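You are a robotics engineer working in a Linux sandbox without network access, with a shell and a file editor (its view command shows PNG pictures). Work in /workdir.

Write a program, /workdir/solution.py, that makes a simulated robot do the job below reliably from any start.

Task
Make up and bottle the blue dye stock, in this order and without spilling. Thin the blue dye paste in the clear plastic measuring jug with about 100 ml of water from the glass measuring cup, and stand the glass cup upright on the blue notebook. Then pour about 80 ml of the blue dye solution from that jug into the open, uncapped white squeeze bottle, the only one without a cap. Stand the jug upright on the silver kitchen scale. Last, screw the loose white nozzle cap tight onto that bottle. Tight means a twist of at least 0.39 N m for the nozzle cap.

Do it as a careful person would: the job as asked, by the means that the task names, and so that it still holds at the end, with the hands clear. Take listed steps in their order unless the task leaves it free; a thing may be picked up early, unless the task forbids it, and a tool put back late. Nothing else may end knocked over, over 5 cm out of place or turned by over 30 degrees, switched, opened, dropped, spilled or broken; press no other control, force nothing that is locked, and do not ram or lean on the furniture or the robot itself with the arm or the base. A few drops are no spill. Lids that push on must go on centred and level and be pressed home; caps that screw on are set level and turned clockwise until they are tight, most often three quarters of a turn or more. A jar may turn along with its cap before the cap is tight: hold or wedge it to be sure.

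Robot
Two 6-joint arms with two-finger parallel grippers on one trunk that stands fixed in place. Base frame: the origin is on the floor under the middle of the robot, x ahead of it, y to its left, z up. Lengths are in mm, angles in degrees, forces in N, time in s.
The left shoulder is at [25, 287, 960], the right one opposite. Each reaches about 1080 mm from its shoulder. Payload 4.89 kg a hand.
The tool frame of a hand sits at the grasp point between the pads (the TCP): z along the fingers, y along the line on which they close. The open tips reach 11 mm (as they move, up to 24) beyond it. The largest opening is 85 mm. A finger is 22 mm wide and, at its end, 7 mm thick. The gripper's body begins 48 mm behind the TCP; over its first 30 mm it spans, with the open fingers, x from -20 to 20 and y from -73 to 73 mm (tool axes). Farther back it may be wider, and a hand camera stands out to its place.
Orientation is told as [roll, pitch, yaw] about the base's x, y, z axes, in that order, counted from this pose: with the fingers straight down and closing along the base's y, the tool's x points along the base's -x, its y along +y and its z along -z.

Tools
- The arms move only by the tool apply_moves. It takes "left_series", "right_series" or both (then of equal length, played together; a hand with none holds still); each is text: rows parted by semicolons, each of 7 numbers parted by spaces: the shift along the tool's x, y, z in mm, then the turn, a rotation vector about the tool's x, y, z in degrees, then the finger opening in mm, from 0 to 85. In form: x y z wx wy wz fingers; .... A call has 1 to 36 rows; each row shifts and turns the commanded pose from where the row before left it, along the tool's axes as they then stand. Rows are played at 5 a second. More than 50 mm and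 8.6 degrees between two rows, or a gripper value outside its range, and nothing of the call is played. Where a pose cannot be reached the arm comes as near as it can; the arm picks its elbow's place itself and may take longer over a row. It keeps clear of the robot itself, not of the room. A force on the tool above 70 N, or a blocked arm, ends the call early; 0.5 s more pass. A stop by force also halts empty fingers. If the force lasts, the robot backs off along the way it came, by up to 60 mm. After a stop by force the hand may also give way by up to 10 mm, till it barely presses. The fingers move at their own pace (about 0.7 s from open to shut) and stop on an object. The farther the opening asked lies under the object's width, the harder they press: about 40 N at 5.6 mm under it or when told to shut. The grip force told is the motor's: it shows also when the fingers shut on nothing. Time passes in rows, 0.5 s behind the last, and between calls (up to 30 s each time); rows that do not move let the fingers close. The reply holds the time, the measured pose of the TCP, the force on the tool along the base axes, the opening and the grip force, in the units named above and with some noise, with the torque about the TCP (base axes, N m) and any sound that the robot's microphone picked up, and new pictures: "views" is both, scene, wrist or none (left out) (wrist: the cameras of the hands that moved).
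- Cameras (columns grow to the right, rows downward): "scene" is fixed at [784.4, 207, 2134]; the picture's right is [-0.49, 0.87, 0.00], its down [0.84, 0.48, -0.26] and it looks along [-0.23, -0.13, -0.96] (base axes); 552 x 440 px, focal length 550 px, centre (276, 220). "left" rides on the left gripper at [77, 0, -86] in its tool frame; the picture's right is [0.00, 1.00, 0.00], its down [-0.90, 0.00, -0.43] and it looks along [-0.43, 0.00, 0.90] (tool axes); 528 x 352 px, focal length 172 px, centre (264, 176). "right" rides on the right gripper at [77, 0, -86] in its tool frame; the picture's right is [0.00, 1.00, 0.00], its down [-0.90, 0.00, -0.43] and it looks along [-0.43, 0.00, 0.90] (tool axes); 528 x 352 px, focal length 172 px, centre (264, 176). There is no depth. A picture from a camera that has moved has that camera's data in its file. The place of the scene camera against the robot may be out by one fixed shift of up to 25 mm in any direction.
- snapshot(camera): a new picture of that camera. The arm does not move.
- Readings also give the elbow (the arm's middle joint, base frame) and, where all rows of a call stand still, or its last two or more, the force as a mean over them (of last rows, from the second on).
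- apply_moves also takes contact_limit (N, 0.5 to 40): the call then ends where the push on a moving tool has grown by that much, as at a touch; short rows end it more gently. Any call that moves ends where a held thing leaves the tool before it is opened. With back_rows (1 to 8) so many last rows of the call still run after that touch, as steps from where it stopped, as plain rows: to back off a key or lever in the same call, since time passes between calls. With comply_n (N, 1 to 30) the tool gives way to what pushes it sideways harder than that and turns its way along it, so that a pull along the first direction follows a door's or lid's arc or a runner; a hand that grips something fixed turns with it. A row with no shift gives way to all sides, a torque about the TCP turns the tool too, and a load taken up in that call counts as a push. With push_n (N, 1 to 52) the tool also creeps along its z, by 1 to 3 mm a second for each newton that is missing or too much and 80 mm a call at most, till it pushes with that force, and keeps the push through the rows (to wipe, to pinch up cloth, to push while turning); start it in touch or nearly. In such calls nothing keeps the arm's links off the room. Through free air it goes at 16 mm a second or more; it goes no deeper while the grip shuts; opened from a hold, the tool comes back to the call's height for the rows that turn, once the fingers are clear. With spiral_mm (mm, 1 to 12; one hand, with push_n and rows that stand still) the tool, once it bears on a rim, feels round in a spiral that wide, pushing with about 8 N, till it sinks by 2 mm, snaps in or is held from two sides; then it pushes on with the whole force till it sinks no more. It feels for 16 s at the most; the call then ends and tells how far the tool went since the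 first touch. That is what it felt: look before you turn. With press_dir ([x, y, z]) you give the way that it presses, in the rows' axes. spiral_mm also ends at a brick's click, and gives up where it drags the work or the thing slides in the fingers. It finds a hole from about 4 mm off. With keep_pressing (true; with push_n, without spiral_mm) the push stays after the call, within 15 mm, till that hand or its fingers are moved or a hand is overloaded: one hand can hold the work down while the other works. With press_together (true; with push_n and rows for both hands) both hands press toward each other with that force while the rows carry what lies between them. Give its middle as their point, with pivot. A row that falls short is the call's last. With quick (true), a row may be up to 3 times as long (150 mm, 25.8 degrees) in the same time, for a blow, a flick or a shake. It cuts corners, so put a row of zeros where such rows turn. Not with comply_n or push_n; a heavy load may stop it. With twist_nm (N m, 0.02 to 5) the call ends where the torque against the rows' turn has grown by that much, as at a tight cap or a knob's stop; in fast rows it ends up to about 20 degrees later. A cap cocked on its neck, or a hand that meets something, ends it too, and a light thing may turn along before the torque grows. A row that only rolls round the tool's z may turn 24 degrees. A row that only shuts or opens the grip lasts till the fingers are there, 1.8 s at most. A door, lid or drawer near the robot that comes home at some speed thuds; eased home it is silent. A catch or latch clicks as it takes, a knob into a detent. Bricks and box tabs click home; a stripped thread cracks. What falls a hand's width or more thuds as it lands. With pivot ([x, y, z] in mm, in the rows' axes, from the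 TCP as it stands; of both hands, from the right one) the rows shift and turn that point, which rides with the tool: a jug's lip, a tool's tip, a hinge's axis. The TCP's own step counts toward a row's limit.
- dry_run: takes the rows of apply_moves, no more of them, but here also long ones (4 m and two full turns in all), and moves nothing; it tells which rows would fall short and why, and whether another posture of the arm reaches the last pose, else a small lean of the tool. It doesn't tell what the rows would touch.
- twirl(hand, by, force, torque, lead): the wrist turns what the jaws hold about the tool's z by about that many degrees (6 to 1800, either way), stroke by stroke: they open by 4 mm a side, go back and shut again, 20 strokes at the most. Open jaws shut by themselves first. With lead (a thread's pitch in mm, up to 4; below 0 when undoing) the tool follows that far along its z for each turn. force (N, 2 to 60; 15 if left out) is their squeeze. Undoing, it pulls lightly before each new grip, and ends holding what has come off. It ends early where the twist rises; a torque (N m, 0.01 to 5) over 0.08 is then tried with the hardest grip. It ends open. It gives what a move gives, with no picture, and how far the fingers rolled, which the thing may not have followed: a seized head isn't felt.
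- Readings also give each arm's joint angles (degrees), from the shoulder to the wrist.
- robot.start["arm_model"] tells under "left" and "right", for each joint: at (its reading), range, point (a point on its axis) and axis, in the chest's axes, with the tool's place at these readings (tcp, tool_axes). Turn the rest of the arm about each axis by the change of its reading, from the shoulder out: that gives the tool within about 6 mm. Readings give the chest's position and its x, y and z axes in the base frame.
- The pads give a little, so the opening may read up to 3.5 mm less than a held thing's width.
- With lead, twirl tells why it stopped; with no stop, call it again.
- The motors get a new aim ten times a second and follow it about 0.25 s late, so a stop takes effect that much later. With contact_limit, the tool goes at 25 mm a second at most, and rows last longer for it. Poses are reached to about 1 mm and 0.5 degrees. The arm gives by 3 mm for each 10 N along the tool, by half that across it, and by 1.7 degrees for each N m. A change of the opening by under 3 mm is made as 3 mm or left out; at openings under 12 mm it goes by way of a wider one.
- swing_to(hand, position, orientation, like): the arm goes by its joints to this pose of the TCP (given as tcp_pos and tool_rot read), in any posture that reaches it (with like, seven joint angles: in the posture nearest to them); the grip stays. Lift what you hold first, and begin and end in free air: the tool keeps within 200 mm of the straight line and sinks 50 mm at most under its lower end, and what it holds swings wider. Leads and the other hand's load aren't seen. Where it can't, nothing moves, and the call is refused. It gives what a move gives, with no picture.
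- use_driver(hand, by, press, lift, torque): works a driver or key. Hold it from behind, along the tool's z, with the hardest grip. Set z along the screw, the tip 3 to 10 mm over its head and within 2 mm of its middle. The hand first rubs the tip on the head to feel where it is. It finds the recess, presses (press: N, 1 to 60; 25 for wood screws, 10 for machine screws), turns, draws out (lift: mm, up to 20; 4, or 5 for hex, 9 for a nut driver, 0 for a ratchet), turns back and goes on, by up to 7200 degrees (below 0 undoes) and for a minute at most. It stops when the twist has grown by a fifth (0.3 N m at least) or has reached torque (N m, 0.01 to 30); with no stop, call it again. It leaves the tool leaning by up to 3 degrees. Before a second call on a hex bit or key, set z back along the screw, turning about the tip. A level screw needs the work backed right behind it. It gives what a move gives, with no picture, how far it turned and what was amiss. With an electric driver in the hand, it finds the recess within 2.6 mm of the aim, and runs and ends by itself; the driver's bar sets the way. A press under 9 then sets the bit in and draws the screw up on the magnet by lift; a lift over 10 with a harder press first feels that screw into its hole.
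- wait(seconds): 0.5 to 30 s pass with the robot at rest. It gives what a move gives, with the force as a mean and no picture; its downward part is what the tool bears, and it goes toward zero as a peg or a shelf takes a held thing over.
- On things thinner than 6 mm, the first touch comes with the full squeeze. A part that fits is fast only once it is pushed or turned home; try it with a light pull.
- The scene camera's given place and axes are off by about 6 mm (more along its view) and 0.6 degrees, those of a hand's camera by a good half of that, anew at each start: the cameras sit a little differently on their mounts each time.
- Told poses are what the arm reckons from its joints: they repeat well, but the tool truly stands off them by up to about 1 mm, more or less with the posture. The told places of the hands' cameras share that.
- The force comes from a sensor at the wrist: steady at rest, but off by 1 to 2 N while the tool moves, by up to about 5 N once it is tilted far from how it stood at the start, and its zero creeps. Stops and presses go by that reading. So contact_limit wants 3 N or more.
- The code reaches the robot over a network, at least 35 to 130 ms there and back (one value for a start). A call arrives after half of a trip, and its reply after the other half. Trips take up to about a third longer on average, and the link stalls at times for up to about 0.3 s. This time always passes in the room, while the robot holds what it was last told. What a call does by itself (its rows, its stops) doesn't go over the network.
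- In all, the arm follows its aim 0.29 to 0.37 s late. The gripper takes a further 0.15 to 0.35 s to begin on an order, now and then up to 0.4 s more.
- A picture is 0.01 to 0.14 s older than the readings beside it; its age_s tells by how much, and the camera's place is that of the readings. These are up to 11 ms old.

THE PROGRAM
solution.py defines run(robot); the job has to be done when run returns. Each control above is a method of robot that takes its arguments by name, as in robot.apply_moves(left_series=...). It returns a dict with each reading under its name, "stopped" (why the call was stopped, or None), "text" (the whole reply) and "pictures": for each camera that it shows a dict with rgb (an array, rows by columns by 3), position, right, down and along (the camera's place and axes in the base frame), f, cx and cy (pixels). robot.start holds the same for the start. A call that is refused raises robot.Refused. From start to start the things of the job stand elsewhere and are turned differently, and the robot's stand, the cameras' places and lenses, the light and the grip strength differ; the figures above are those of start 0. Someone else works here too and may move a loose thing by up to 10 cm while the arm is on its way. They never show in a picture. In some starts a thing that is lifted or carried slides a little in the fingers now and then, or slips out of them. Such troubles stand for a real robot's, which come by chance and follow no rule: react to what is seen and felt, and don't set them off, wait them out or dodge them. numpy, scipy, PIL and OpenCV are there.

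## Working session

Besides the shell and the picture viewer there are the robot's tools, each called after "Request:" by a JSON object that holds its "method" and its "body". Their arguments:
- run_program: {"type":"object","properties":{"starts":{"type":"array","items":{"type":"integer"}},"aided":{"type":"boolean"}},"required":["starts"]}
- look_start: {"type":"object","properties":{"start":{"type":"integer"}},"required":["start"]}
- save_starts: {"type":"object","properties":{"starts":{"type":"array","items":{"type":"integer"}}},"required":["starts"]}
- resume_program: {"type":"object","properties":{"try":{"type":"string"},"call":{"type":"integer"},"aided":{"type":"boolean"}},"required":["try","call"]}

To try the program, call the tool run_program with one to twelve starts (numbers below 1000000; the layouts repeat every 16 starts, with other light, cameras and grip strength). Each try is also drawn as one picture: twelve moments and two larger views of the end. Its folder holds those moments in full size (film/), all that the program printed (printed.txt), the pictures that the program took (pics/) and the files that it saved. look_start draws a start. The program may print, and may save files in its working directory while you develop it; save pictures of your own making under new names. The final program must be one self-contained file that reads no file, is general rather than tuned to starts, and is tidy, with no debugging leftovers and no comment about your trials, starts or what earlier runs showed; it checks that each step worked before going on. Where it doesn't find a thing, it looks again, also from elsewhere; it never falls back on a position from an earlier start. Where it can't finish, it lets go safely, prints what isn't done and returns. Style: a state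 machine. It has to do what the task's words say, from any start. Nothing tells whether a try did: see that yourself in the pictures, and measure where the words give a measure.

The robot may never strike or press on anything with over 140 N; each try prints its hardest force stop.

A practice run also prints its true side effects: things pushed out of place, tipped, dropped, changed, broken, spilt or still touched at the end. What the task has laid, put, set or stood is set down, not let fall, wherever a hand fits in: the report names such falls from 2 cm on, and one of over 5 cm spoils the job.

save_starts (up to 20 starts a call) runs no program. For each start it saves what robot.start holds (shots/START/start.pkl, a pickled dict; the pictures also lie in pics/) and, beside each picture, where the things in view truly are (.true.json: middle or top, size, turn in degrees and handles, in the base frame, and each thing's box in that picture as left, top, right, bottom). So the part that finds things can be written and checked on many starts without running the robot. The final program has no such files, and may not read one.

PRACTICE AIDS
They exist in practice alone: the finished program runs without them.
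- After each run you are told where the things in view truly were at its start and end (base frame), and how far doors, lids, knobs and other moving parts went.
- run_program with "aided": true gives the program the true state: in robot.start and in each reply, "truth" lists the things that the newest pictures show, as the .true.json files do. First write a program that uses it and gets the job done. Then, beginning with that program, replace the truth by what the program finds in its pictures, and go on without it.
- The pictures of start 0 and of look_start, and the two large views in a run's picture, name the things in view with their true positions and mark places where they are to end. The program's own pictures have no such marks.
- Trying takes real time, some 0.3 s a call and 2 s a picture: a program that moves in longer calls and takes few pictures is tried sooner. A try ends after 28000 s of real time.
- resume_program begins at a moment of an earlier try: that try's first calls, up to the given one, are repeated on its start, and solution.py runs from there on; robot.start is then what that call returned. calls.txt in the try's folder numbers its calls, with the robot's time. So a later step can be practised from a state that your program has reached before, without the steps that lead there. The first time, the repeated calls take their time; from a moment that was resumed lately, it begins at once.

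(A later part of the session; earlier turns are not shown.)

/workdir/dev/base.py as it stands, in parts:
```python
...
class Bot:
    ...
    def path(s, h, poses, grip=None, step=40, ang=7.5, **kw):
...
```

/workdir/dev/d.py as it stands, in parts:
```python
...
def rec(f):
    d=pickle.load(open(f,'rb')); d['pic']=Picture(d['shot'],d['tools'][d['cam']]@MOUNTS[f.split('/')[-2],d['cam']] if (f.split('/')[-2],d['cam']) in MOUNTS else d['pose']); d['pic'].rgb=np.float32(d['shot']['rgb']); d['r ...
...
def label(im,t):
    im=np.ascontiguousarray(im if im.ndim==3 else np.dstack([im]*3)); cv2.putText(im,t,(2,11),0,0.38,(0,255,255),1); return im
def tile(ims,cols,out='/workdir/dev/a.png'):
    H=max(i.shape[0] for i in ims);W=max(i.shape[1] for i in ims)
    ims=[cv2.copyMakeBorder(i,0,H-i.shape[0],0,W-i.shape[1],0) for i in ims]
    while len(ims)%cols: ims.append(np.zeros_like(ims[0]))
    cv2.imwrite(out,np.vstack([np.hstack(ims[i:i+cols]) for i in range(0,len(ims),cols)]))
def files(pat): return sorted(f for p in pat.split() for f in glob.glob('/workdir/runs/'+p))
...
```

```bash
cd /workdir && cat src/c_task.py
```

```text
# ---------------------------------------------------------------- the work cell

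POSTS = {
    "cup": lambda pose: vessel_posts(CUP, pose),
    "jug": lambda pose: vessel_posts(JUG, pose),
    "bottle": bottle_posts,
    "cap": lambda pose: [post(pose[:3, 3], CAP_RADIUS, pose[2, 3] + CAP_HEIGHT)],
    "notebook": lambda pose: [],
    "scale": lambda pose: [],
}
TOPS = {"cup": CUP.height, "jug": JUG.height, "bottle": BOTTLE_HEIGHT, "cap": CAP_HEIGHT,
        "notebook": NOTEBOOK_HEIGHT, "scale": SCALE_HEIGHT}
NOTHING = np.array([[0.0, 0.0, -1e4, 0.0]])     # a sphere that is in nobody's way
# Overviews for the left hand (the right one mirrors them): x, y, height, yaw and lean of the tool.
OVERVIEWS = ([(660, 420, 1260, 0, 6), (700, 400, 1240, -90, 8), (740, 120, 1230, 0, -4)],
             [(560, 520, 1230, 0, 0), (780, 220, 1210, -45, 0), (620, 140, 1230, 0, 20)])


def viewpoints(target, sights, distances, leans=(0, 20), rolls=range(0, 360, 30)):
    """Tool poses from which the hand's camera has a target in the free part of its picture, along
    sights (heading and dip).  The later a distance or lean stands in its list, the higher its cost."""
    poses, costs = [], []
    for sight, (i, distance), (j, lean) in itertools.product(sights, enumerate(distances), enumerate(leans)):
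        aim = shift(*target) @ turn("z", sight[0]) @ turn("y", 90 + sight[1]) @ shift(0, 0, -distance)
        mount = turn("y", lean) @ shift(*-CAMERA)
        poses += [aim @ turn("z", roll) @ mount for roll in rolls]
        costs += [25.0 * i + 8.0 * j] * len(rolls)
    return np.array(poses), np.array(costs)


def cheapest(choices, costs, what):
    """The possible choices, the cheapest first."""
    ranked = [choices[i] for i in np.argsort(costs) if np.isfinite(costs[i])]
    if not ranked:
        raise Trouble(f"no way to {what}")
    return ranked


class Cell:
    """The robot, and what it knows of the things around it."""

    def __init__(self, robot):
        self.robot, self.readings = robot, dict(robot.start)
        self.arms = {hand: Arm(self, hand) for hand in HANDS}
        self.mounts = {hand: inv(self.arms[hand].pose) @ Picture(robot.start["pictures"][hand]).pose for hand in HANDS}
        self.things = {}    # the poses of the things of the job that are not in a hand
        self.others = []    # posts for all other things

    def call(self, method, **arguments):
        try:
            reply = getattr(self.robot, method)(**arguments)
        except self.robot.Refused as refusal:
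            raise Trouble(f"{method} was refused: {refusal}") from None
        self.readings.update(reply)
        return reply

    def obstacles(self, ignore=()):
        return self.others + [p for name, pose in self.things.items() if name not in ignore for p in POSTS[name](pose)]

    def holder(self, name):
        return next((arm for arm in self.arms.values() if arm.load and arm.load.name == name), None)

    def picture(self, arm):
        shot = self.call("snapshot", camera=arm.hand)["pictures"][arm.hand]
        return Picture(shot, arm.pose @ self.mounts[arm.hand])

    def overview(self, arm, views):
        """Pictures of the counter from high above it."""
        side, pictures = 1 if arm.hand == "left" else -1, []
        for x, y, z, yaw, lean in views:
            arm.travel([standing(x, side * y, side * yaw, z) @ turn("y", lean) @ DOWN], floor=COUNTER + CAPPED_HEIGHT + 50)
            pictures.append(self.picture(arm))
        arm.park()
        return pictures

    def spot(self, name, arm, reach=130.0):
        """Look for a thing near where it is believed to be; returns how far off that belief was,
        or None where the thing is not seen."""
        pose = FINDERS[name](self.picture(arm), self.things[name], reach)
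        if pose is None:
            return None
        moved, self.things[name] = apart(pose, self.things[name]), pose
        return moved

    def confirm(self, name, arm, tolerance):
        """Check that a thing is still where it was; returns how far it is off."""
        moved = self.spot(name, arm)
        if moved is None or moved > tolerance:
            raise Trouble(f"the {name} is not where it was seen")
        return moved

    def hover(self, arm, name, distances):
        """Bring the hand's camera straight above a thing."""
        poses, costs = viewpoints(place(self.things[name], (0, 0, TOPS[name])), [(0, 90)], distances)
        costs += arm.strain(poses, floor=COUNTER + CAPPED_HEIGHT - 60) + arm.effort(poses)
        arm.travel(cheapest(poses, costs, f"look at the {name}")[:8])

    def inspect(self, name, arm):
        """Find out exactly where a thing stands, from close above it."""
        close, far = (130, 165, 200, 240, 290), (280, 240, 200)
        for _ in range(4):
            self.hover(arm, name, close)
            moved = self.spot(name, arm)
            if moved is None:
                self.hover(arm, name, far)
                if self.spot(name, arm, 200) is None:
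                    break
            elif moved < 20:
                return self.things[name]
        raise Trouble(f"the {name} is not found")

    def regauge(self, arm):
        """See how the thing lies in the hand now."""
        self.picture(arm)


# ---------------------------------------------------------------- ways to hold things

def grasp_along(point, yaw, dip, roll=0.0):
    """The tool at a point, its fingers along a heading and dipped; with no roll, the camera is below."""
    return shift(*point) @ turn("z", yaw) @ turn("y", 90 + dip) @ turn("z", roll)


def cap_grasp(yaw, lean):
    """Fingers around the cap's skirt, their tips just clear of what the cap stands on."""
    height = fingertip(2 * CAP_RADIUS) * math.cos(math.radians(lean)) + 11 * math.sin(math.radians(abs(lean))) + 1.5
    return standing(0, 0, yaw, CAP_SKIRT / 2) @ turn("y", lean) @ shift(0, 0, height - CAP_SKIRT / 2) @ DOWN


JUG_TOP_COST = 500
STRAP = shift(-88.5, 0, 62) @ turn("y", 2.8)      # the middle of the upright part of the jug's handle
CUP_SPHERES, JUG_SPHERES = vessel_spheres(CUP), vessel_spheres(JUG)
# For each thing its loads, each with a cost.  The cup is held by its wall from above, the jug by
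# its handle from above or from the side.
LOADS = {
    "cup": [(abs(skew) * 0.8, Load("cup", CUP_SPHERES, standing(0, 0, side + skew, 68) @ DOWN, 78.5, 85))
            for skew in range(-48, 49, 12) for side in (0, 180)],
    "jug": [(JUG_TOP_COST, Load("jug", JUG_SPHERES, standing(-79, 0, 180, 100) @ DOWN, 22.8, 50))]
    + [(abs(dip - 30), Load("jug", JUG_SPHERES, STRAP @ grasp_along((0, 0, 0), side, dip, 180) @ shift(0, 0, -14), 6.0, 22))
       for dip in (15, 30, 45) for side in (90, -90)],
    "cap": [(3 * abs(lean), Load("cap", CAP_SPHERES, cap_grasp(yaw, lean), 2 * CAP_RADIUS, 58))
            for lean in (0, 8, -8, 15, -15, 22, -22) for yaw in range(0, 360, 15)],
}
APPROACH = 45.0     # the fingers come in on a thing from so far back


def spots_on(centre, load):
    """Tool poses that stand a load upright on a point, turned every way."""
    return np.array([shift(*centre) @ turn("z", yaw) @ load.grasp for yaw in range(0, 360, 15)])


# ---------------------------------------------------------------- pouring

class Pour:
    """One pouring step, and the account of how much has run over."""

    def __init__(self, source, vessel, target, volume, mouth, back, edge, tilts, content, sight):
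        self.source, self.vessel, self.target, self.volume = source, vessel, target, volume
        self.mouth = mouth      # the height of the lip's path, in the target's frame
        self.back = back        # how far the lip stays before the middle of the target's mouth
        self.edge = edge        # the radius of that mouth
        self.tilts = tilts      # from a tilt at which nothing runs yet to one that empties the vessel
        self.content = content  # reads the volume in the target from a picture
        self.sight = sight      # from where to watch: height looked at, dips and distances
        self.base = None        # what the target held before
        self.stock = None       # what the source held before, once that is known
        self.poured = 0.0

    def pose(self, target, angle, tilt):
        """The vessel as it pours along a heading, its lip as low as the near edge of the mouth allows."""
        vessel = self.vessel
        lean = min(math.radians(tilt) + math.atan2(vessel.lip - vessel.foot, vessel.height), math.pi / 2)
        lip = place(target, (0, 0, self.mouth + (self.edge - self.back) / math.tan(lean))) - self.back * heading(angle)
        return shift(*lip) @ turn("z", angle) @ turn("y", tilt) @ shift(-vessel.lip, 0, -vessel.height)

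    def yield_at(self, tilt):
        """ml for each degree of tilt."""
        return max(1.5, (holds(self.vessel, tilt - 1) - holds(self.vessel, tilt + 3)) / 4)

    def next_tilt(self, tilt):
        """A tilt that lets a part of the missing volume run out."""
        room = 0 if self.stock is None else holds(self.vessel, tilt) - (self.stock - self.poured) - 20
        drain = max(room, 0) + np.clip(0.7 * (self.volume - self.poured), 3, 22)
        return min(tilt + min(drain / self.yield_at(tilt), 8), self.tilts[-1])

    def account(self, seen, before, tilt):
        """Take a reading of the target where it fits with what the vessel can have given since the
        tilt before; go by the vessel's shape where it does not."""
        most = self.poured + max(0.0, holds(self.vessel, before) - holds(self.vessel, tilt))
        least = self.poured if self.stock is None else max(self.poured, self.stock - holds(self.vessel, tilt))
        if seen is not None and least - 30 < seen - self.base < most + 20:
            self.poured = max(self.poured, seen - self.base)
            if self.poured > 15:
                self.stock = self.poured + holds(self.vessel, tilt)
        else:
            self.poured = least


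# ---------------------------------------------------------------- the job

Step = namedtuple("Step", "words thing state pour rest")


class Job:
    """The state machine.  Each state does one step, checks it, and returns the next state."""

    def __init__(self, robot):
        self.cell = Cell(robot)
        self.things, self.arms = self.cell.things, list(self.cell.arms.values())
        self.water = Pour("cup", CUP, "jug", WATER_ML, JUG.height + 14, 25, JUG.rim + 4, (22, 42, 62, 82),
                          jug_content, (45, (40, 28, 52), (220, 270, 320)))
        self.dye = Pour("jug", JUG, "bottle", DYE_ML, BOTTLE_HEIGHT + 6, 7, NECK_RADIUS, (46, 57, 67, 77),
                        bottle_content, (95, (15, 25, 35), (230, 280, 330)))
        self.steps = [
            Step("thin the paste with water", "cup", self.pour, self.water, "notebook"),
            Step("stand the glass cup on the notebook", "cup", self.stand, None, "notebook"),
            Step("pour the dye into the bottle", "jug", self.pour, self.dye, "scale"),
            Step("stand the jug on the scale", "jug", self.stand, None, "scale"),
            Step("set the cap on the bottle", "cap", self.seat_cap, None, "bottle"),
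            Step("screw the cap tight", None, self.tighten_cap, None, None)]
        self.origins = {}       # where each thing was picked up

    def run(self):
        state, failures = self.survey, Counter()
        while state:
            try:
                state = state()
            except Trouble as trouble:
                print(f"{state.__name__}: {trouble}")
                failures[len(self.steps)] += 1
                state = self.recover if failures[len(self.steps)] < 6 else self.give_up

    # -- weighing the options

    def top_of(self, name):
        return place(self.things[name], (0, 0, TOPS[name]))

    def pour_costs(self, arm, load, pour):
        """Headings, and for each the cost of pouring that way."""
        angles, target = np.arange(-180, 180, 10), self.things[pour.target]
        poses = np.array([pour.pose(target, angle, tilt) @ load.grasp for angle in angles for tilt in pour.tilts])
        costs = arm.strain(poses, load=load, ignore=(load.name, pour.target), avoid=NOTHING)
        costs[gap_to_posts(*arm.body(poses, load=load), POSTS[pour.target](target)) < 0] = np.inf
        joints = np.nan_to_num(posture(arm.hand, poses)[0]).reshape(len(angles), len(pour.tilts), 6)
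        smooth = np.abs(np.diff(joints, axis=1)).max((1, 2)) < 60
        return angles, np.where(smooth, costs.reshape(len(angles), -1).max(1), np.inf)

    def spot_costs(self, arm, load, centre, rest):
        """Tool poses that set a load down on a point, and the cost of each."""
        spots = spots_on(centre, load)
        room = dict(load=load, opening=load.opening, ignore=(load.name, rest), floor=COUNTER - 15, avoid=NOTHING)
        ways = (spots, raised(spots, 45), spots @ shift(0, 0, -70))
        return spots, np.max([arm.strain(way, **room) for way in ways], axis=0)

    def load_cost(self, arm, load, step):
        """The cost of taking a thing in a certain way and doing with it what is left to do."""
        grasp = self.things[load.name] @ load.grasp
        way = np.array([grasp, grasp @ shift(0, 0, -APPROACH), raised(grasp, CLUTTER)])
        cost = arm.strain(way, opening=load.opening, ignore=(load.name,), floor=COUNTER - 25, avoid=NOTHING).max()
        if not np.isfinite(cost):
            return cost
        cost += arm.effort(way[:1])[0] / 2
        resting = self.spot_costs(arm, load, self.top_of(step.rest), step.rest)[1].min()
        if step.pour:   # a hand that can pour but does not reach the resting place leaves that to the other
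            return cost + self.pour_costs(arm, load, step.pour)[1].min() + min(resting, 120)
        return cost + resting

    # -- handling

    def take(self, arm, load):
        """Move in on a thing, grip it and lift it clear of the low things around it."""
        name = load.name
        if arm.order != load.opening:
            arm.grip(load.opening)
        for _ in range(3):
            arm.travel([self.things[name] @ load.grasp @ shift(0, 0, -APPROACH)], floor=COUNTER + 10)
            if self.cell.confirm(name, arm, 25) < 5:
                break
        goal = self.things[name] @ load.grasp
        if arm.gaps(line(arm.pose, goal), ignore=(name,), floor=COUNTER - 25).min() < 1:
            raise Trouble(f"no room for the fingers at the {name}")
        arm.settle(goal @ shift(0, 0, -APPROACH))
        arm.spread = load.opening
        if arm.move(goal, GENTLE, touch=4):
            raise Trouble(f"the fingers met something on the way to the {name}")
        arm.grip(0)
        if abs(arm.opening - load.width) > 4:
            raise Trouble(f"the fingers did not close on the {name}")
        arm.load = load._replace(width=arm.opening)
        self.origins[name] = self.things.pop(name)
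        arm.move(raised(goal, CLUTTER + 5), GENTLE)
        self.cell.regauge(arm)

    def carry(self, arm, centre, rest):
        """Bring the load upright above a point, turned as it suits the arm."""
        spots, costs = self.spot_costs(arm, arm.load, centre, rest)
        spots = cheapest(spots, costs + arm.effort(spots), f"set the {arm.load.name} down")
        arm.travel([raised(spot, CLUTTER + 5) for spot in spots[:10]])

    def set_down(self, arm, centre):
        """Lower the load on a point until it stands, and let go."""
        name, yaw = arm.load.name, yaw_of(arm.held_pose)
        for height in (30, 12):
            arm.move(raised(shift(*centre) @ turn("z", yaw) @ arm.load.grasp, height), GENTLE)
            self.cell.regauge(arm)
        goal = shift(*centre) @ turn("z", yaw) @ arm.load.grasp
        if not (arm.move(raised(goal, 8), (3, 1.5), touch=4) or arm.move(raised(goal, -10), (2, 1), touch=4)):
            raise Trouble(f"the {name} does not come to stand")
        arm.let_go()
        self.things[name] = standing(*self.things[name][:2, 3], yaw, centre[2])

    def put_back(self, arm):
        centre = self.origins[arm.load.name][:3, 3]
        self.carry(arm, centre, None)
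        self.set_down(arm, centre)

    def tilt_back(self, arm, pour):
        """Turn a pouring vessel about its lip until nothing runs, and lift it off the mouth."""
        lip = shift(pour.vessel.lip, 0, pour.vessel.height)
        about, angle = arm.held_pose @ lip, tilt_of(arm.held_pose) - pour.tilts[0]
        if angle > 0:
            arm.follow(np.array([raised(about @ turn("y", -angle * t), 22 * t) @ inv(lip) @ arm.load.grasp
                                 for t in np.linspace(0, 1, 8)[1:]]), (10, 3.5))
            arm.move(raised(arm.pose, 15), CARRY)

    def take_post(self, watcher, pour, angle, ready, swept):
        """Bring the free hand's camera to where it sees the target from the side of the pour, out of
        the way of the arm that pours."""
        height, dips, distances = pour.sight
        target, worker = place(self.things[pour.target], (0, 0, height)), watcher.other
        offs = list(itertools.product((90, -90, 70, -70, 110, -110, 50, -50, 130, -130, 25, -25), range(len(dips))))
        poses, costs = viewpoints(target, [(angle + 180 + off, dips[k]) for off, k in offs], distances,
                                  rolls=range(0, 360, 45))
        costs += np.repeat([abs(abs(off) - 90) / 2 + 10 * k for off, k in offs], len(poses) // len(offs))
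        lines = target + np.linspace(0.3, 1, 12)[:, None] * (poses[:, :3, :3] @ CAMERA + poses[:, :3, 3] - target)[:, None]
        costs[gap_to_posts(lines, 25.0, self.cell.obstacles((pour.target, "cap"))) < 0] += 60
        costs[gap_to_spheres(lines, 10.0, swept) < 0] += 100
        costs += watcher.strain(poses, avoid=np.vstack([swept, worker.spheres()])) + watcher.effort(poses)
        watcher.travel(pose for pose in cheapest(poses, costs, f"watch the {pour.target}")[:20]
                       if worker.plan(ready, avoid=watcher.spheres(pose[None])) is not None)

    def hold_bottle(self, arm):
        """Grip the bottle from the side, below its shoulder."""
        grips, costs = [], []
        for yaw, dip, height in itertools.product(range(-180, 180, 10), (35, 25, 45), (85, 70, 100)):
            grips.append(grasp_along(place(self.things["bottle"], (0, 0, height)), yaw, dip))
            costs.append(abs(dip - 35) / 2 + abs(height - 85) / 3)
        grips, back = np.array(grips), shift(0, 0, -80)
        turning = arm.other.spheres(spots_on(self.top_of("bottle"), LOADS["cap"][0][1])[::2])
        room = dict(ignore=("bottle", "cap"), floor=COUNTER + 20, avoid=turning)
        costs += np.maximum(arm.strain(grips, **room), arm.strain(grips @ back, **room)) + arm.effort(grips)
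        grip = arm.travel([grip @ back for grip in cheapest(grips, costs, "hold the bottle")[:20]],
                          floor=COUNTER + 20) @ inv(back)
        before = self.things["bottle"]
        self.cell.confirm("bottle", arm, 8)
        grip[:3, 3] += (self.things["bottle"] - before)[:3, 3] @ grip[:3, 1] * grip[:3, 1]
        self.things["bottle"] = standing(*grip[:2, 3])
        arm.settle(grip @ back)
        arm.spread = 85
        if arm.move(grip, GENTLE, touch=4):
            raise Trouble("the fingers met something on the way to the bottle")
        arm.grip(2 * BOTTLE_RADIUS - 9)
        if abs(arm.opening - 2 * BOTTLE_RADIUS) > 5:
            raise Trouble("the fingers did not close on the bottle")

    def free_hands(self):
        """Take the hands that hold nothing out of the way, the higher one first."""
        idle = sorted((arm for arm in self.arms if not arm.load), key=lambda arm: -arm.pose[2, 3])
        for arm in idle:
            if arm.spread:
                arm.let_go()
        for arm in idle:
            arm.park()

    # -- states

    def survey(self):
        self.cell.survey()
        return self.choose

    def choose(self):
        if not self.steps:
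            return self.finish
        step = self.steps[0]
        return self.fetch if step.thing and not self.cell.holder(step.thing) else step.state

    def fetch(self):
        """Pick up the thing that the next step needs, in the way that suits what is to come."""
        step = self.steps[0]
        near, far = self.arms if self.things[step.thing][1, 3] > 0 else self.arms[::-1]
        far.park()
        self.cell.inspect(step.thing, near)
        options = [(arm, load) for arm in (near, far) for _, load in LOADS[step.thing]]
        costs = [extra + cost + self.load_cost(arm, load, step)
                 for arm, extra in ((near, 0), (far, 30)) for cost, load in LOADS[step.thing]]
        arm, load = cheapest(options, costs, f"take the {step.thing}")[0]
        arm.other.park()
        self.take(arm, load)
        return self.choose

    def pour(self):
        """Tilt the vessel over its target step by step, while the other hand's camera reads the level."""
        cell, pour = self.cell, self.steps[0].pour
        arm = cell.holder(pour.source)
        watcher, tilt = arm.other, pour.tilts[0]
        target = cell.inspect(pour.target, watcher)

        def at(tilt):
            return pour.pose(target, angle, tilt) @ arm.load.grasp

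        angles, costs = self.pour_costs(arm, arm.load, pour)
        costs += arm.effort(np.array([pour.pose(target, angle, tilt) @ arm.load.grasp for angle in angles])) / 2
        for angle in cheapest(angles, costs, f"pour into the {pour.target}")[:8]:
            ready = raised(at(tilt - 4), 25)
            if arm.plan(ready, avoid=NOTHING) is not None:
                break
        else:
            raise Trouble(f"no clear way to the {pour.target}")
        self.take_post(watcher, pour, angle, ready, arm.spheres(np.array([ready] + [at(t) for t in pour.tilts])))
        cell.confirm(pour.target, watcher, 12)
        arm.travel([ready])
        cell.confirm(pour.target, watcher, 4)
        self.things[pour.target] = target
        if pour.base is None:
            pour.base = pour.content(cell.picture(watcher), target)
        if pour.base is None:
            raise Trouble(f"the level in the {pour.target} is not seen")
        cell.regauge(arm)
        arm.move(at(tilt), GENTLE)
        while pour.poured < pour.volume - 2 and tilt < pour.tilts[-1]:
            cell.regauge(arm)
            before, tilt = tilt, pour.next_tilt(tilt)
            arm.follow(np.array([at(t) for t in np.linspace(before, tilt, 4)[1:]]), (4, min(1, 3 / pour.yield_at(tilt))))
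            cell.call("wait", seconds=1.5)
            pour.account(pour.content(cell.picture(watcher), target), before, tilt)
        self.tilt_back(arm, pour)
        if abs(pour.poured - pour.volume) > 0.15 * pour.volume:
            print(f"{pour.poured:.0f} ml went into the {pour.target} instead of {pour.volume:.0f} ml")
        if pour is self.water:
            self.dye.stock = PASTE_ML + pour.poured
        self.steps.pop(0)
        watcher.park()
        return self.choose

    def stand(self):
        """Stand the held vessel in the middle of its resting place."""
        cell, step = self.cell, self.steps[0]
        arm = cell.holder(step.thing)
        if not np.isfinite(self.spot_costs(arm, arm.load, self.top_of(step.rest), step.rest)[1]).any():
            self.put_back(arm)
            return self.choose
        self.carry(arm, self.top_of(step.rest), step.rest)
        cell.confirm(step.rest, arm, 20)
        self.set_down(arm, self.top_of(step.rest))
        if apart(cell.inspect(step.thing, arm), self.things[step.rest]) > 45:
            raise Trouble(f"the {step.thing} does not stand in the middle of the {step.rest}")
        self.steps.pop(0)
        return self.choose

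    def seat_cap(self):
        """With the bottle held by the other hand, lower the cap level on its neck."""
        cell = self.cell
        arm = self.turner = cell.holder("cap")
        arm.park()
        cell.inspect("bottle", arm.other)
        self.hold_bottle(arm.other)
        self.carry(arm, self.top_of("bottle") + 15 * UP, "bottle")
        cell.confirm("bottle", arm, 8)
        cell.regauge(arm)
        seat = shift(*self.top_of("bottle")) @ turn("z", yaw_of(arm.held_pose)) @ arm.load.grasp
        arm.move(raised(seat, 8), GENTLE)
        arm.settle(raised(seat, 8), 0.3)
        if not arm.move(raised(seat, -12), (1, 1), touch=4):
            raise Trouble("the cap does not meet the neck")
        self.things["cap"], arm.load = arm.held_pose, None
        arm.grip(arm.spread)
        self.steps.pop(0)
        return self.choose

    def tighten_cap(self):
        """Turn the cap clockwise, a few strokes at a time, until the twist has risen."""
        cell, arm = self.cell, self.turner
        around = shift(*self.top_of("bottle") + 14.5 * UP) @ DOWN
        turned = 0.0
        while turned < 1000:
            arm.settle(around @ turn("z", step_between(around, arm.pose)[5]))
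            arm.roll_to(70)
            reply = cell.call("twirl", hand=arm.hand, by=140, force=15, torque=CAP_TORQUE, lead=3.2)
            arm.grip(arm.spread)
            turned += reply["fingers rolled"]
            if "rose" in (reply["stopped"] or "") and reply["fingers rolled"] < 30:
                break
        else:
            raise Trouble("the cap does not get tight")
        self.steps.pop(0)
        return self.choose

    def finish(self):
        self.free_hands()
        print("done")

    def recover(self):
        """Get into a safe state from which the step can be tried again."""
        pour = self.steps[0].pour if self.steps else None
        if pour and self.cell.holder(pour.source):
            self.tilt_back(self.cell.holder(pour.source), pour)
        self.free_hands()
        return self.choose if self.things else self.survey

    def give_up(self):
        """Put down what is held, withdraw, and tell what is not done."""
        try:
            self.recover()
            for arm in self.arms:
                if arm.load:
                    self.put_back(arm)
            self.free_hands()
        except Trouble as trouble:
            print(f"withdrawing: {trouble}")
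        print("not done:", "; ".join(step.words for step in self.steps) or "clearing the hands")


def run(robot):
    Job(robot).run()
```

```bash
cd /workdir && cat dev/d.py dev/logger.py dev/aided.py dev/fake.py dev/calib.py dev/crop.py dev/lg.py build.sh; cat dev/fk.sh 2>/dev/null || cat fk.sh; ls runs; ls shots | head -50
```

```text
import sys, pickle, glob, os
import numpy as np
np.set_printoptions(precision=1,suppress=True,linewidth=190)
exec(compile(''.join(open('/workdir/src/'+f).read() for f in ('a_core.py','b_vision.py')),'sol','exec'))
MOUNTS=pickle.load(open('/workdir/dev/mounts.pkl','rb')) if os.path.exists('/workdir/dev/mounts.pkl') else {}
def rec(f):
    d=pickle.load(open(f,'rb')); d['pic']=Picture(d['shot'],d['tools'][d['cam']]@MOUNTS[f.split('/')[-2],d['cam']] if (f.split('/')[-2],d['cam']) in MOUNTS else d['pose']); d['pic'].rgb=np.float32(d['shot']['rgb']); d['run']=f.split('/')[-2]; d['tag']=f.split('/')[-2].replace('_start',':')[1:]+':'+f.split('/')[-1][:3]; return d
def true(d,n):
    t=d['truth'][n]
    if n=='scale': return standing(*t['top'][:2],t['yaw']+90)
    o={'cup':13.5,'jug':17.5}.get(n,0)*heading(t['yaw'])
    return standing(t['centre'][0]+o[0],t['centre'][1]+o[1],t['yaw'],t['foot_top_z'][0])
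def flat(p,o,ex,ey,xr,yr,res,img=None):
    xs=np.arange(xr[0],xr[1],res); ys=np.arange(yr[1],yr[0],-res)
    uv=p.project(vec(*o)+xs[None,:,None]*vec(*ex)+ys[:,None,None]*vec(*ey)).astype(np.float32)
    return cv2.remap(np.ascontiguousarray(p.rgb[:,:,::-1]) if img is None else img,uv[...,0],uv[...,1],cv2.INTER_CUBIC).clip(0,255).astype(np.uint8)
def upright(p,o,xr,yr,res,img=None):
    v=o-p.eye; a=math.degrees(math.atan2(v[1],v[0])); return flat(p,o,heading(a-90),(0,0,1),xr,yr,res,img)
def label(im,t):
    im=np.ascontiguousarray(im if im.ndim==3 else np.dstack([im]*3)); cv2.putText(im,t,(2,11),0,0.38,(0,255,255),1); return im
def tile(ims,cols,out='/workdir/dev/a.png'):
    H=max(i.shape[0] for i in ims);W=max(i.shape[1] for i in ims)
    ims=[cv2.copyMakeBorder(i,0,H-i.shape[0],0,W-i.shape[1],0) for i in ims]
    while len(ims)%cols: ims.append(np.zeros_like(ims[0]))
    cv2.imwrite(out,np.vstack([np.hstack(ims[i:i+cols]) for i in range(0,len(ims),cols)]))
def files(pat): return sorted(f for p in pat.split() for f in glob.glob('/workdir/runs/'+p))
_W={}
def world(run):
    """start poses of all things in a run (aided runs)"""
    if run not in _W:
        F=sorted(glob.glob(f'/workdir/runs/{run}/[0-9]*.pkl')); W={}
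        for f in F:
            d=pickle.load(open(f,'rb'))
            for n in d['truth']:
                if n not in W: W[n]=true(d,n)
            if len(W)==6: break
        for n in W: W[n][2,3]=COUNTER
        _W[run]=W
    return _W[run]
def truth_of(d,n,f=''):
    T=world(d['run'])[n] if 'overview' in f or n not in d['truth'] else true(d,n)
    if n=='notebook': T[2,3]=COUNTER
    return T


# ---- dev overlay: logging
import pickle, sys, time, traceback
_LOG = open('log.txt', 'w')
def log(*a):
    print(*[np.round(x, 1) if isinstance(x, (np.ndarray, float)) else x for x in a], file=_LOG, flush=True)
class _Truth:
    NAMES = {'glass measuring cup': 'cup', 'plastic measuring jug': 'jug', 'notebook': 'notebook', 'kitchen scale pan': 'scale'}
    def __init__(s): s.seen = {}; s.fresh = set()
    def update(s, things, clock):
        s.fresh = set()
        for t in things:
            n = s.NAMES.get(t['name'])
            if t['name'] in ('squeeze bottle', 'nozzle cap'):
                n = 'bottle' if t['name'] == 'squeeze bottle' else 'cap'
                if 'jug' not in s.seen: continue
                if not hasattr(s, 'off'): s.off = np.array(s.seen['jug']['centre'][:2]) - (565, -61)
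                if min(norm(t['centre'][:2] - s.off - p) for p in ((902, -31), (917, 86), (907, 269), (964, 171), (978, 62))) < 12 or t['centre'][0] - s.off[0] > 930: continue
            if n and n not in s.fresh:
                s.seen[n] = t; s.fresh.add(n)
    def pose(s, n):
        t = s.seen[n]
        if n == 'scale': return standing(*t['top'][:2], t['yaw'] + 90)
        d = {'cup': 13.5, 'jug': 17.5}.get(n, 0) * heading(t['yaw'])
        return standing(t['centre'][0] + d[0], t['centre'][1] + d[1], t['yaw'], t['foot_top_z'][0])
TRUTH = _Truth()
_call, _picture, _init, _plan = Cell.call, Cell.picture, Cell.__init__, Arm.plan
_N = Counter()
def _state():
    f = sys._getframe(); names = []
    while f.f_code.co_name != 'run': names.append(f.f_code.co_name); f = f.f_back
    return [n for n in names if not n.startswith('_') and n not in ('picture', 'call')][::-1]
def _init2(self, robot):
    if 'left_tcp_pos' not in robot.start or 'pictures' not in robot.start or len(robot.start['pictures']) < 3: log('odd start', list(robot.start))
    _init(self, robot); TRUTH.update(robot.start.get('truth', []), 0)
_LAST = {}
def _watch(self):
    held = {a.load.name: a for a in self.arms.values() if a.load}
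    for n in TRUTH.fresh:
        t = TRUTH.seen[n]
        if n in held:
            a = held[n]; h = a.held_pose
            c = place(h, {'cup': (-13.5, 0, 43), 'jug': (-17.5, 0, 56), 'cap': (0, 0, 17), 'bottle': (0, 0, 81)}[n])
            v = np.r_[(t['centre'] - c) @ h[:3, :3], t['tilt'] - tilt_of(h)]; k = n + ' held'
            if norm(v - _LAST.get(k, 0)) > 2.5:
                log('  HELD call', _N['call'], n, 'err', v, 'tilt', tilt_of(h), 'z', h[2, 3], 'w', a.opening, 'F', a.reading('wrist_force'), list(a.reading('wrist_torque'))); _LAST[k] = v
            _LAST.pop(n, None)
        else:
            v = np.r_[t.get('centre', t.get('top')), t.get('tilt', 0)]; _LAST.pop(n + ' held', None)
            if n in _LAST and norm(v - _LAST[n]) > 2.5: log('  MOVED call', _N['call'], '/'.join(_state()), n, _LAST[n], '->', v, t['yaw'])
            if n not in _LAST or norm(v - _LAST[n]) > 2.5: _LAST[n] = v
def _call2(self, method, **kw):
    r = _call(self, method, **kw); _N['call'] += 1
    if 'truth' in r: TRUTH.update(r['truth'], 0); _watch(self)
    st = _state()
    st = st or ['?']
    if st[0] != _N['state']: _N['state'] = st[0]; log('==', st[0], 'call', _N['call'], 't', self.readings['clock'], 'cpu', time.process_time())
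    sound = [l for l in r['text'].split('\n') if 'sound' in l.lower()]
    if r['stopped'] or sound: log('  call', _N['call'], '/'.join(st), (r['stopped'] or '')[:110], sound, *[self.arms[h].pose[:3, 3] for h in HANDS])
    if method == 'twirl': log('  twirl', r.get('fingers rolled'), r.get('strokes'), *[self.arms[h].pose[:3, 3] for h in HANDS])
    if 'grip' in st and max(self.readings[h + '_finger_force'] for h in HANDS) > 5: log('  grip', *[(self.readings[h + '_grip_width'], self.readings[h + '_finger_force']) for h in HANDS])
    return r
def _picture2(self, arm):
    p = _picture(self, arm); _N['pic'] += 1; cam = arm.hand
    shot = dict(self.readings['pictures'][cam]); name = f"{_N['pic']:03d}_{cam}_{'-'.join(_state())}"
    rec = dict(shot=shot, pose=p.pose, cam=cam, truth={k: dict(v) for k, v in TRUTH.seen.items()}, fresh=set(TRUTH.fresh), all=self.readings.get('truth'),
               things=dict(self.things), tools={h: a.pose for h, a in self.arms.items()}, openings={h: a.opening for h, a in self.arms.items()},
               loads={h: a.load and (a.load.name, a.load.grasp) for h, a in self.arms.items()}, clock=self.readings['clock'], call=_N['call'])
    pickle.dump(rec, open(name + '.pkl', 'wb'))
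    return p
def _plan2(self, goal, *a, **kw):
    t = time.process_time(); r = _plan(self, goal, *a, **kw); t = time.process_time() - t
    if r is None or t > 2: log('  plan', self.hand, goal[:3, 3], 'none' if r is None else len(r), 'cpu', t)
    return r
Cell.call, Cell.picture, Cell.__init__, Arm.plan = _call2, _picture2, _init2, _plan2
_run = run
def run(robot):
    try: _run(robot)
    except Exception: log(traceback.format_exc()); print('CRASH')
    log('end cpu', time.process_time(), 'calls', _N['call'], 'pics', _N['pic'])

_account, _take, _print, _stand = Pour.account, Job.take, print, Job.set_down
def _account2(self, seen, before, tilt):
    _account(self, seen, before, tilt); log('  pour', self.target, 'tilt', float(tilt), 'seen', seen and seen - self.base, 'poured', float(self.poured), 'stock', self.stock)
def _take2(self, arm, load):
    log('  take', arm.hand, load.name, [i for i, (c, l) in enumerate(LOADS[load.name]) if l is load]); _take(self, arm, load)
def _stand2(self, arm, centre):
    _stand(self, arm, centre)
    if 'jug' in self.things and apart(self.things['jug'], self.things['scale']) < 60:
        self.cell.robot.wait(seconds=1); r = self.cell.robot.snapshot(camera='scene'); pickle.dump(dict(shot=r['pictures']['scene'], scale=self.things['scale']), open('scale.pkl', 'wb'))
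def print(*a, **k):
    _print(*a, **k)
    if 'file' not in k: log('PRINT', *a)
Pour.account, Job.take, Job.set_down = _account2, _take2, _stand2


# ---- dev overlay: truth in place of vision
def _spot(self, name, arm, reach=0):
    self.picture(arm)
    pose = TRUTH.pose(name)
    if name in ('bottle', 'cap'): pose = standing(*pose[:2, 3], z=pose[2, 3])
    if name == 'notebook': pose[2, 3] = COUNTER
    moved, self.things[name] = apart(pose, self.things[name]), pose
    if moved > 2: log('  spot', name, moved)
    return moved
def _survey(self):
    for arm in self.arms.values(): self.overview(arm, OVERVIEWS[0])
    jug = np.array(TRUTH.seen['jug']['centre'][:2]) - (565, -61)
    TRUTH.seen.setdefault('cap', dict(centre=[790 + jug[0], 130 + jug[1], 917], yaw=0, tilt=0, foot_top_z=[900, 934]))
    for name in POSTS:
        self.things[name] = TRUTH.pose(name)
    for p in ((902, -31), (917, 86), (907, 269), (964, 171), (978, 62)):
        self.others += bottle_posts(standing(*(jug + p)), CAPPED_HEIGHT)
    for p in ((802, 300), (826, 377), (851, 479), (829, 525)):
        self.others.append(post(jug + p, 21, COUNTER + 58))
Cell.spot, Cell.survey = _spot, _survey
"""kinematic stand-in for the robot: tests planning only. usage: fake.py starts [seed for moved things]"""
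import sys, os, pickle, json, copy, io, contextlib, time
import numpy as np
src=''.join(open('/workdir/'+f).read() for f in ('src/a_core.py','src/b_vision.py','src/c_task.py'))
exec(compile(src,'sol','exec'))
open('/tmp/sol_fake.py','w').write(src)
NAMES={'glass measuring cup':'cup','plastic measuring jug':'jug','notebook':'notebook','kitchen scale pan':'scale','squeeze bottle':'bottle'}
def layout(s):
    T={}
    for t in json.load(open(f'/workdir/shots/{s}/pics/000_scene.true.json'))['things']:
        n=NAMES.get(t['name'])
        if not n: continue
        if n=='scale': T[n]=standing(*t['top'][:2],0)
        else: T[n]=standing(*(np.array(t['centre'][:2])+{'cup':13.5,'jug':17.5}.get(n,0)*heading(t['yaw'])[:2]),t['yaw'])
        if n=='jug': off=np.array(t['centre'][:2])-(565,-61)
    T['cap']=standing(*(off+(790,130))); O=[]
    for p in ((902,-31),(917,86),(907,269),(964,171),(978,62)): O+=bottle_posts(standing(*(off+p)),CAPPED_HEIGHT)
    for p in ((802,300),(826,377),(851,479),(829,525)): O.append(post(off+p,21,COUNTER+58))
    return T,O,off
def disturb(T,O,off,rng):
    R={'cup':50,'jug':58,'bottle':28,'cap':21,'notebook':105,'scale':110}
    n=rng.choice(['cup','jug','bottle','cap'])
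    for _ in range(500):
        p=shift(*(rng.uniform(40,100)*heading(rng.uniform(0,360))))@T[n]@turn('z',rng.uniform(-30,30))
        if p[0,3]<off[0]+505+40: continue
        if all(apart(p,T[k])>R[n]+R[k] for k in T if k!=n) and all(norm(p[:2,3]-o[:2])>R[n]+o[2]+3 for o in O):
            T[n]=p; return n
class Fake:
    class Refused(Exception): pass
    def __init__(s,start):
        s.start=pickle.load(open(f'/workdir/shots/{start}/start.pkl','rb')); s.r={k:v for k,v in s.start.items() if k!='pictures'}; s.rows=0; s.calls=0; s.mingap=(99,None)
    def put(s,h,T):
        s.r[h+'_tcp_pos']=T[:3,3]; s.r[h+'_tool_rot']=Rotation.from_matrix((T@inv(DOWN))[:3,:3]).as_euler('xyz',degrees=True)
        s.r[h+'_joint angles']=np.insert(posture(h,T[None])[0][0],2,0)
    def apply_moves(s,contact_limit=None,**kw):
        h='left' if 'left_series' in kw else 'right'; a=s.cell.arms[h]; T=a.pose; stopped=None
        rows=np.array([r.split() for r in kw[h+'_series'].split(';')],float); assert len(rows)<=36
        for r in rows:
            T=T@nudge(r); s.rows+=1
            if slack(posture(h,T[None])[0])[0]<-3: print('   UNREACHABLE',h,T[:3,3].round(),posture(h,T[None])[0].round())
            if contact_limit and a.load:
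                z=(T@inv(a.load.grasp))[2,3]
                if z<(900 if apart(T@inv(a.load.grasp),s.job.origins[a.load.name])<3 else {'cup':913,'jug':918,'cap':1057}[a.load.name]): stopped='touch'; break
        s.calls+=1; s.put(h,T); o=rows[-1,6]
        s.r[h+'_grip_width']=49.7 if o==42 else o if o else a.load.width if a.load else {85:78.5,50:22.8,22:6,58:37.7}[a.spread]
        return dict(s.r,stopped=stopped)
    def snapshot(s,camera): return dict(pictures=s.start['pictures'],stopped=None)
    def wait(s,seconds): return dict(s.r,stopped=None)
    def twirl(s,**kw): return dict(s.r,**{'fingers rolled':10},stopped='the twist at the wrist rose to the torque asked for')
def attempt(start,seed=None,verbose=False):
    T,O,off=layout(start); moved=disturb(T,O,off,np.random.default_rng(seed*16+start)) if seed is not None else None
    def survey(self):
        for a in self.arms.values(): self.overview(a,OVERVIEWS[0]+(OVERVIEWS[1] if start==0 else []))
        self.things.update(T); self.others+=O
    Cell.survey=survey; Cell.spot=lambda self,name,arm,reach=0: 0.0; Cell.regauge=lambda self,arm: 0
    r=Fake(start); job=Job(r); r.cell=job.cell; r.job=job; job.water.stock=165; job.water.content=job.dye.content=lambda p,t: None; job.water.base=job.dye.base=0; t=time.process_time()
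    if os.path.exists('/workdir/dev/fake_hooks.py'): exec(open('/workdir/dev/fake_hooks.py').read(),globals(),dict(job=job,r=r))
    take=job.take
    def take2(arm,load): print('[',arm.hand[0],load.name,[i for i,(c,l) in enumerate(LOADS[load.name]) if l is load][0],end=']'); take(arm,load)
    job.take=take2
    out=io.StringIO()
    with contextlib.redirect_stdout(out): job.run()
    print(start,seed,moved,moved and T[moved][:2,3].round(),'rows',r.rows,'calls',r.calls,'cpu',round(time.process_time()-t,1),out.getvalue().strip().replace('\n',' | ')[:400],flush=True)
if __name__=='__main__':
    for seed in (eval(sys.argv[2]) if len(sys.argv)>2 else [None]):
        for s in eval(sys.argv[1]): attempt(s,seed)
import sys,time; sys.path.insert(0,'/workdir/dev')
from d import *
M=dict(MOUNTS)
for r in files(sys.argv[1]):
    for h in HANDS:
        D=[rec(f) for f in sorted(glob.glob(f'{r}/[0-9]*_{h}_*.pkl')) if 'overview' in f or 'inspect' in f]
        D=[d for d in D if d['openings'][h]>84]
        if not D: continue
        t=time.time(); m=true_mount([d['pic'] for d in D]); t=time.time()-t; M[r.split('/')[-1],h]=m
        out=[]
        for n in (3,4):
            m3=true_mount([d['pic'] for d in D[:n]]); P=np.array([[0,0,0],[50,0,150.]])
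            out.append((place(m@inv(m3),P)-P).ravel())
        print(r[-9:],h[0],len(D),step_between(NOMINAL_MOUNT,m).round(2),'told',step_between(inv(D[0]['tools'][h])@D[0]['pose'],m)[:3],*out)
pickle.dump(M,open('/workdir/dev/mounts.pkl','wb')); print(t)
import sys; sys.path.insert(0,'/workdir/dev')
from d import *
# usage: crop.py pattern name z half res cols [max]
pat,name,z,half,res,cols=sys.argv[1],sys.argv[2],*map(float,sys.argv[3:6]),int(sys.argv[6]); ims=[]
for f in files(pat):
    d=rec(f)
    if any(l and l[0]==name for l in d['loads'].values()): continue
    T=truth_of(d,name,f); o=place(T,(0,0,z)); uv=d['pic'].project(o)
    if 'inspect' in f and norm((d['pic'].eye-o)[:2])>25: continue
    if not(20<uv[0]<508 and 10<uv[1]<260): continue
    ims.append(label(flat(d['pic'],o,T[:3,0],T[:3,1],(-half,half),(-half,half),res),d['tag']))
n=int(sys.argv[7]) if len(sys.argv)>7 else 24
ims=[ims[i] for i in np.unique(np.linspace(0,len(ims)-1,n).astype(int))]
print(len(ims)); tile(ims,cols,os.environ.get('O','/workdir/dev/a.png'))
import sys,re,glob
for r in sys.argv[1:]:
  for d in sorted(glob.glob('/workdir/runs/'+r)):
    print('#####',d.split('/')[-1]); row=[]
    for l in open(d+'/log.txt'):
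        l=l.rstrip()
        m=re.match(r'  pour (\w+) tilt (\S+) seen (\S+) poured (\S+)',l)
        if m: row.append(f"{m[2]}:{m[3].split('.')[0]}"+('' if m[3]==m[4] else f"({m[4].split('.')[0]})")); continue
        if row: print('    ',' '.join(row)); row=[]
        if l.startswith(('==','  grip','  take')) or 'set_down/move' in l: continue
        if l.startswith('  twirl'): print(' ',l.split('[')[0].strip(),end=''); continue
        l=re.sub(r' F \[.*','',l); l=re.sub(r'stopped in row \d+ |the force on the tool changed by as much as was asked|; the commanded pose now \w*|/move/follow/play| +(?= )','',l)
        print(l[:170])
#!/bin/sh
# usage: build.sh [overlay...]
cd /workdir; f="src/a_core.py src/b_vision.py src/c_task.py"
for o in "$@"; do f="$f dev/$o.py"; done
cat $f > solution.py; python3 -m py_compile solution.py && wc -l solution.py; rm -rf __pycache__
#!/bin/sh
cd /workdir; export OMP_NUM_THREADS=1 OPENBLAS_NUM_THREADS=1
timeout 560 python3 dev/fake.py 'range(0,8)' $1 > /tmp/f1.txt 2>&1 &
timeout 560 python3 dev/fake.py 'range(8,16)' $1 > /tmp/f2.txt 2>&1; wait; cat /tmp/f1.txt /tmp/f2.txt | cut -c1-${2:-230}
002_start0
003_start0
003_start1
003_start2
004_start0
005_start0
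006_start0
007_start0
007_start1
007_start10
007_start15
007_start16
007_start7
008_start1
008_start17
008_start23
008_start26
008_start31
008_start32
008_start33
008_start39
008_start42
008_start47
009_start12
009_start2
010_start13
010_start23
010_start28
010_start3
010_start39
010_start4
010_start58
010_start6
0
1
10
11
12
13
14
15
2
3
4
5
6
7
8
9
```

```bash
cd /workdir && cat > /tmp/ov.py <<'E'
import sys; sys.path.insert(0,'/workdir/dev')
from d import *
F=files(sys.argv[1]); ims=[]
for f in F[:int(sys.argv[2]) if len(sys.argv)>2 else 6]:
    d=rec(f); ims.append(label(d['shot']['rgb'][:,:,::-1].copy(),d['tag']+' '+d['cam']))
tile(ims,3)
E
python3 /tmp/ov.py '010_start3/*overview*' && ls runs/010_start3 | head -100
```

```text
001_left_survey-overview.pkl
002_left_survey-overview.pkl
003_left_survey-overview.pkl
004_right_survey-overview.pkl
005_right_survey-overview.pkl
006_right_survey-overview.pkl
007_left_fetch-inspect.pkl
008_left_fetch-take-confirm.pkl
009_left_fetch-take-regauge.pkl
010_right_pour-inspect.pkl
011_right_pour-confirm.pkl
012_right_pour-confirm.pkl
013_right_pour.pkl
014_left_pour-regauge.pkl
015_left_pour-regauge.pkl
016_right_pour.pkl
017_left_pour-regauge.pkl
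018_right_pour.pkl
019_left_pour-regauge.pkl
020_right_pour.pkl
021_left_pour-regauge.pkl
022_right_pour.pkl
023_left_pour-regauge.pkl
024_right_pour.pkl
025_left_pour-regauge.pkl
026_right_pour.pkl
027_left_pour-regauge.pkl
028_right_pour.pkl
029_left_pour-regauge.pkl
030_right_pour.pkl
031_left_pour-regauge.pkl
032_right_pour.pkl
033_left_pour-regauge.pkl
034_right_pour.pkl
035_left_stand-confirm.pkl
036_left_stand-set_down-regauge.pkl
037_left_stand-set_down-regauge.pkl
038_left_stand-inspect.pkl
039_right_fetch-inspect.pkl
040_right_fetch-take-confirm.pkl
041_right_fetch-take-regauge.pkl
042_left_pour-inspect.pkl
043_left_pour-confirm.pkl
044_left_pour-confirm.pkl
045_left_pour.pkl
046_right_pour-regauge.pkl
047_right_pour-regauge.pkl
048_left_pour.pkl
049_right_pour-regauge.pkl
050_left_pour.pkl
051_right_pour-regauge.pkl
052_left_pour.pkl
053_right_pour-regauge.pkl
054_left_pour.pkl
055_right_pour-regauge.pkl
056_left_pour.pkl
057_right_pour-regauge.pkl
058_left_pour.pkl
059_right_pour-regauge.pkl
060_left_pour.pkl
061_right_stand-confirm.pkl
062_right_stand-set_down-regauge.pkl
063_right_stand-set_down-regauge.pkl
064_right_stand-inspect.pkl
065_left_fetch-inspect.pkl
066_left_fetch-take-confirm.pkl
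067_left_fetch-take-regauge.pkl
068_right_seat_cap-inspect.pkl
069_right_seat_cap-hold_bottle-confirm.pkl
070_left_seat_cap-confirm.pkl
071_left_seat_cap-regauge.pkl
calls.txt
film
film.png
log.txt
pics
printed.txt
scale.pkl
solution.py
```

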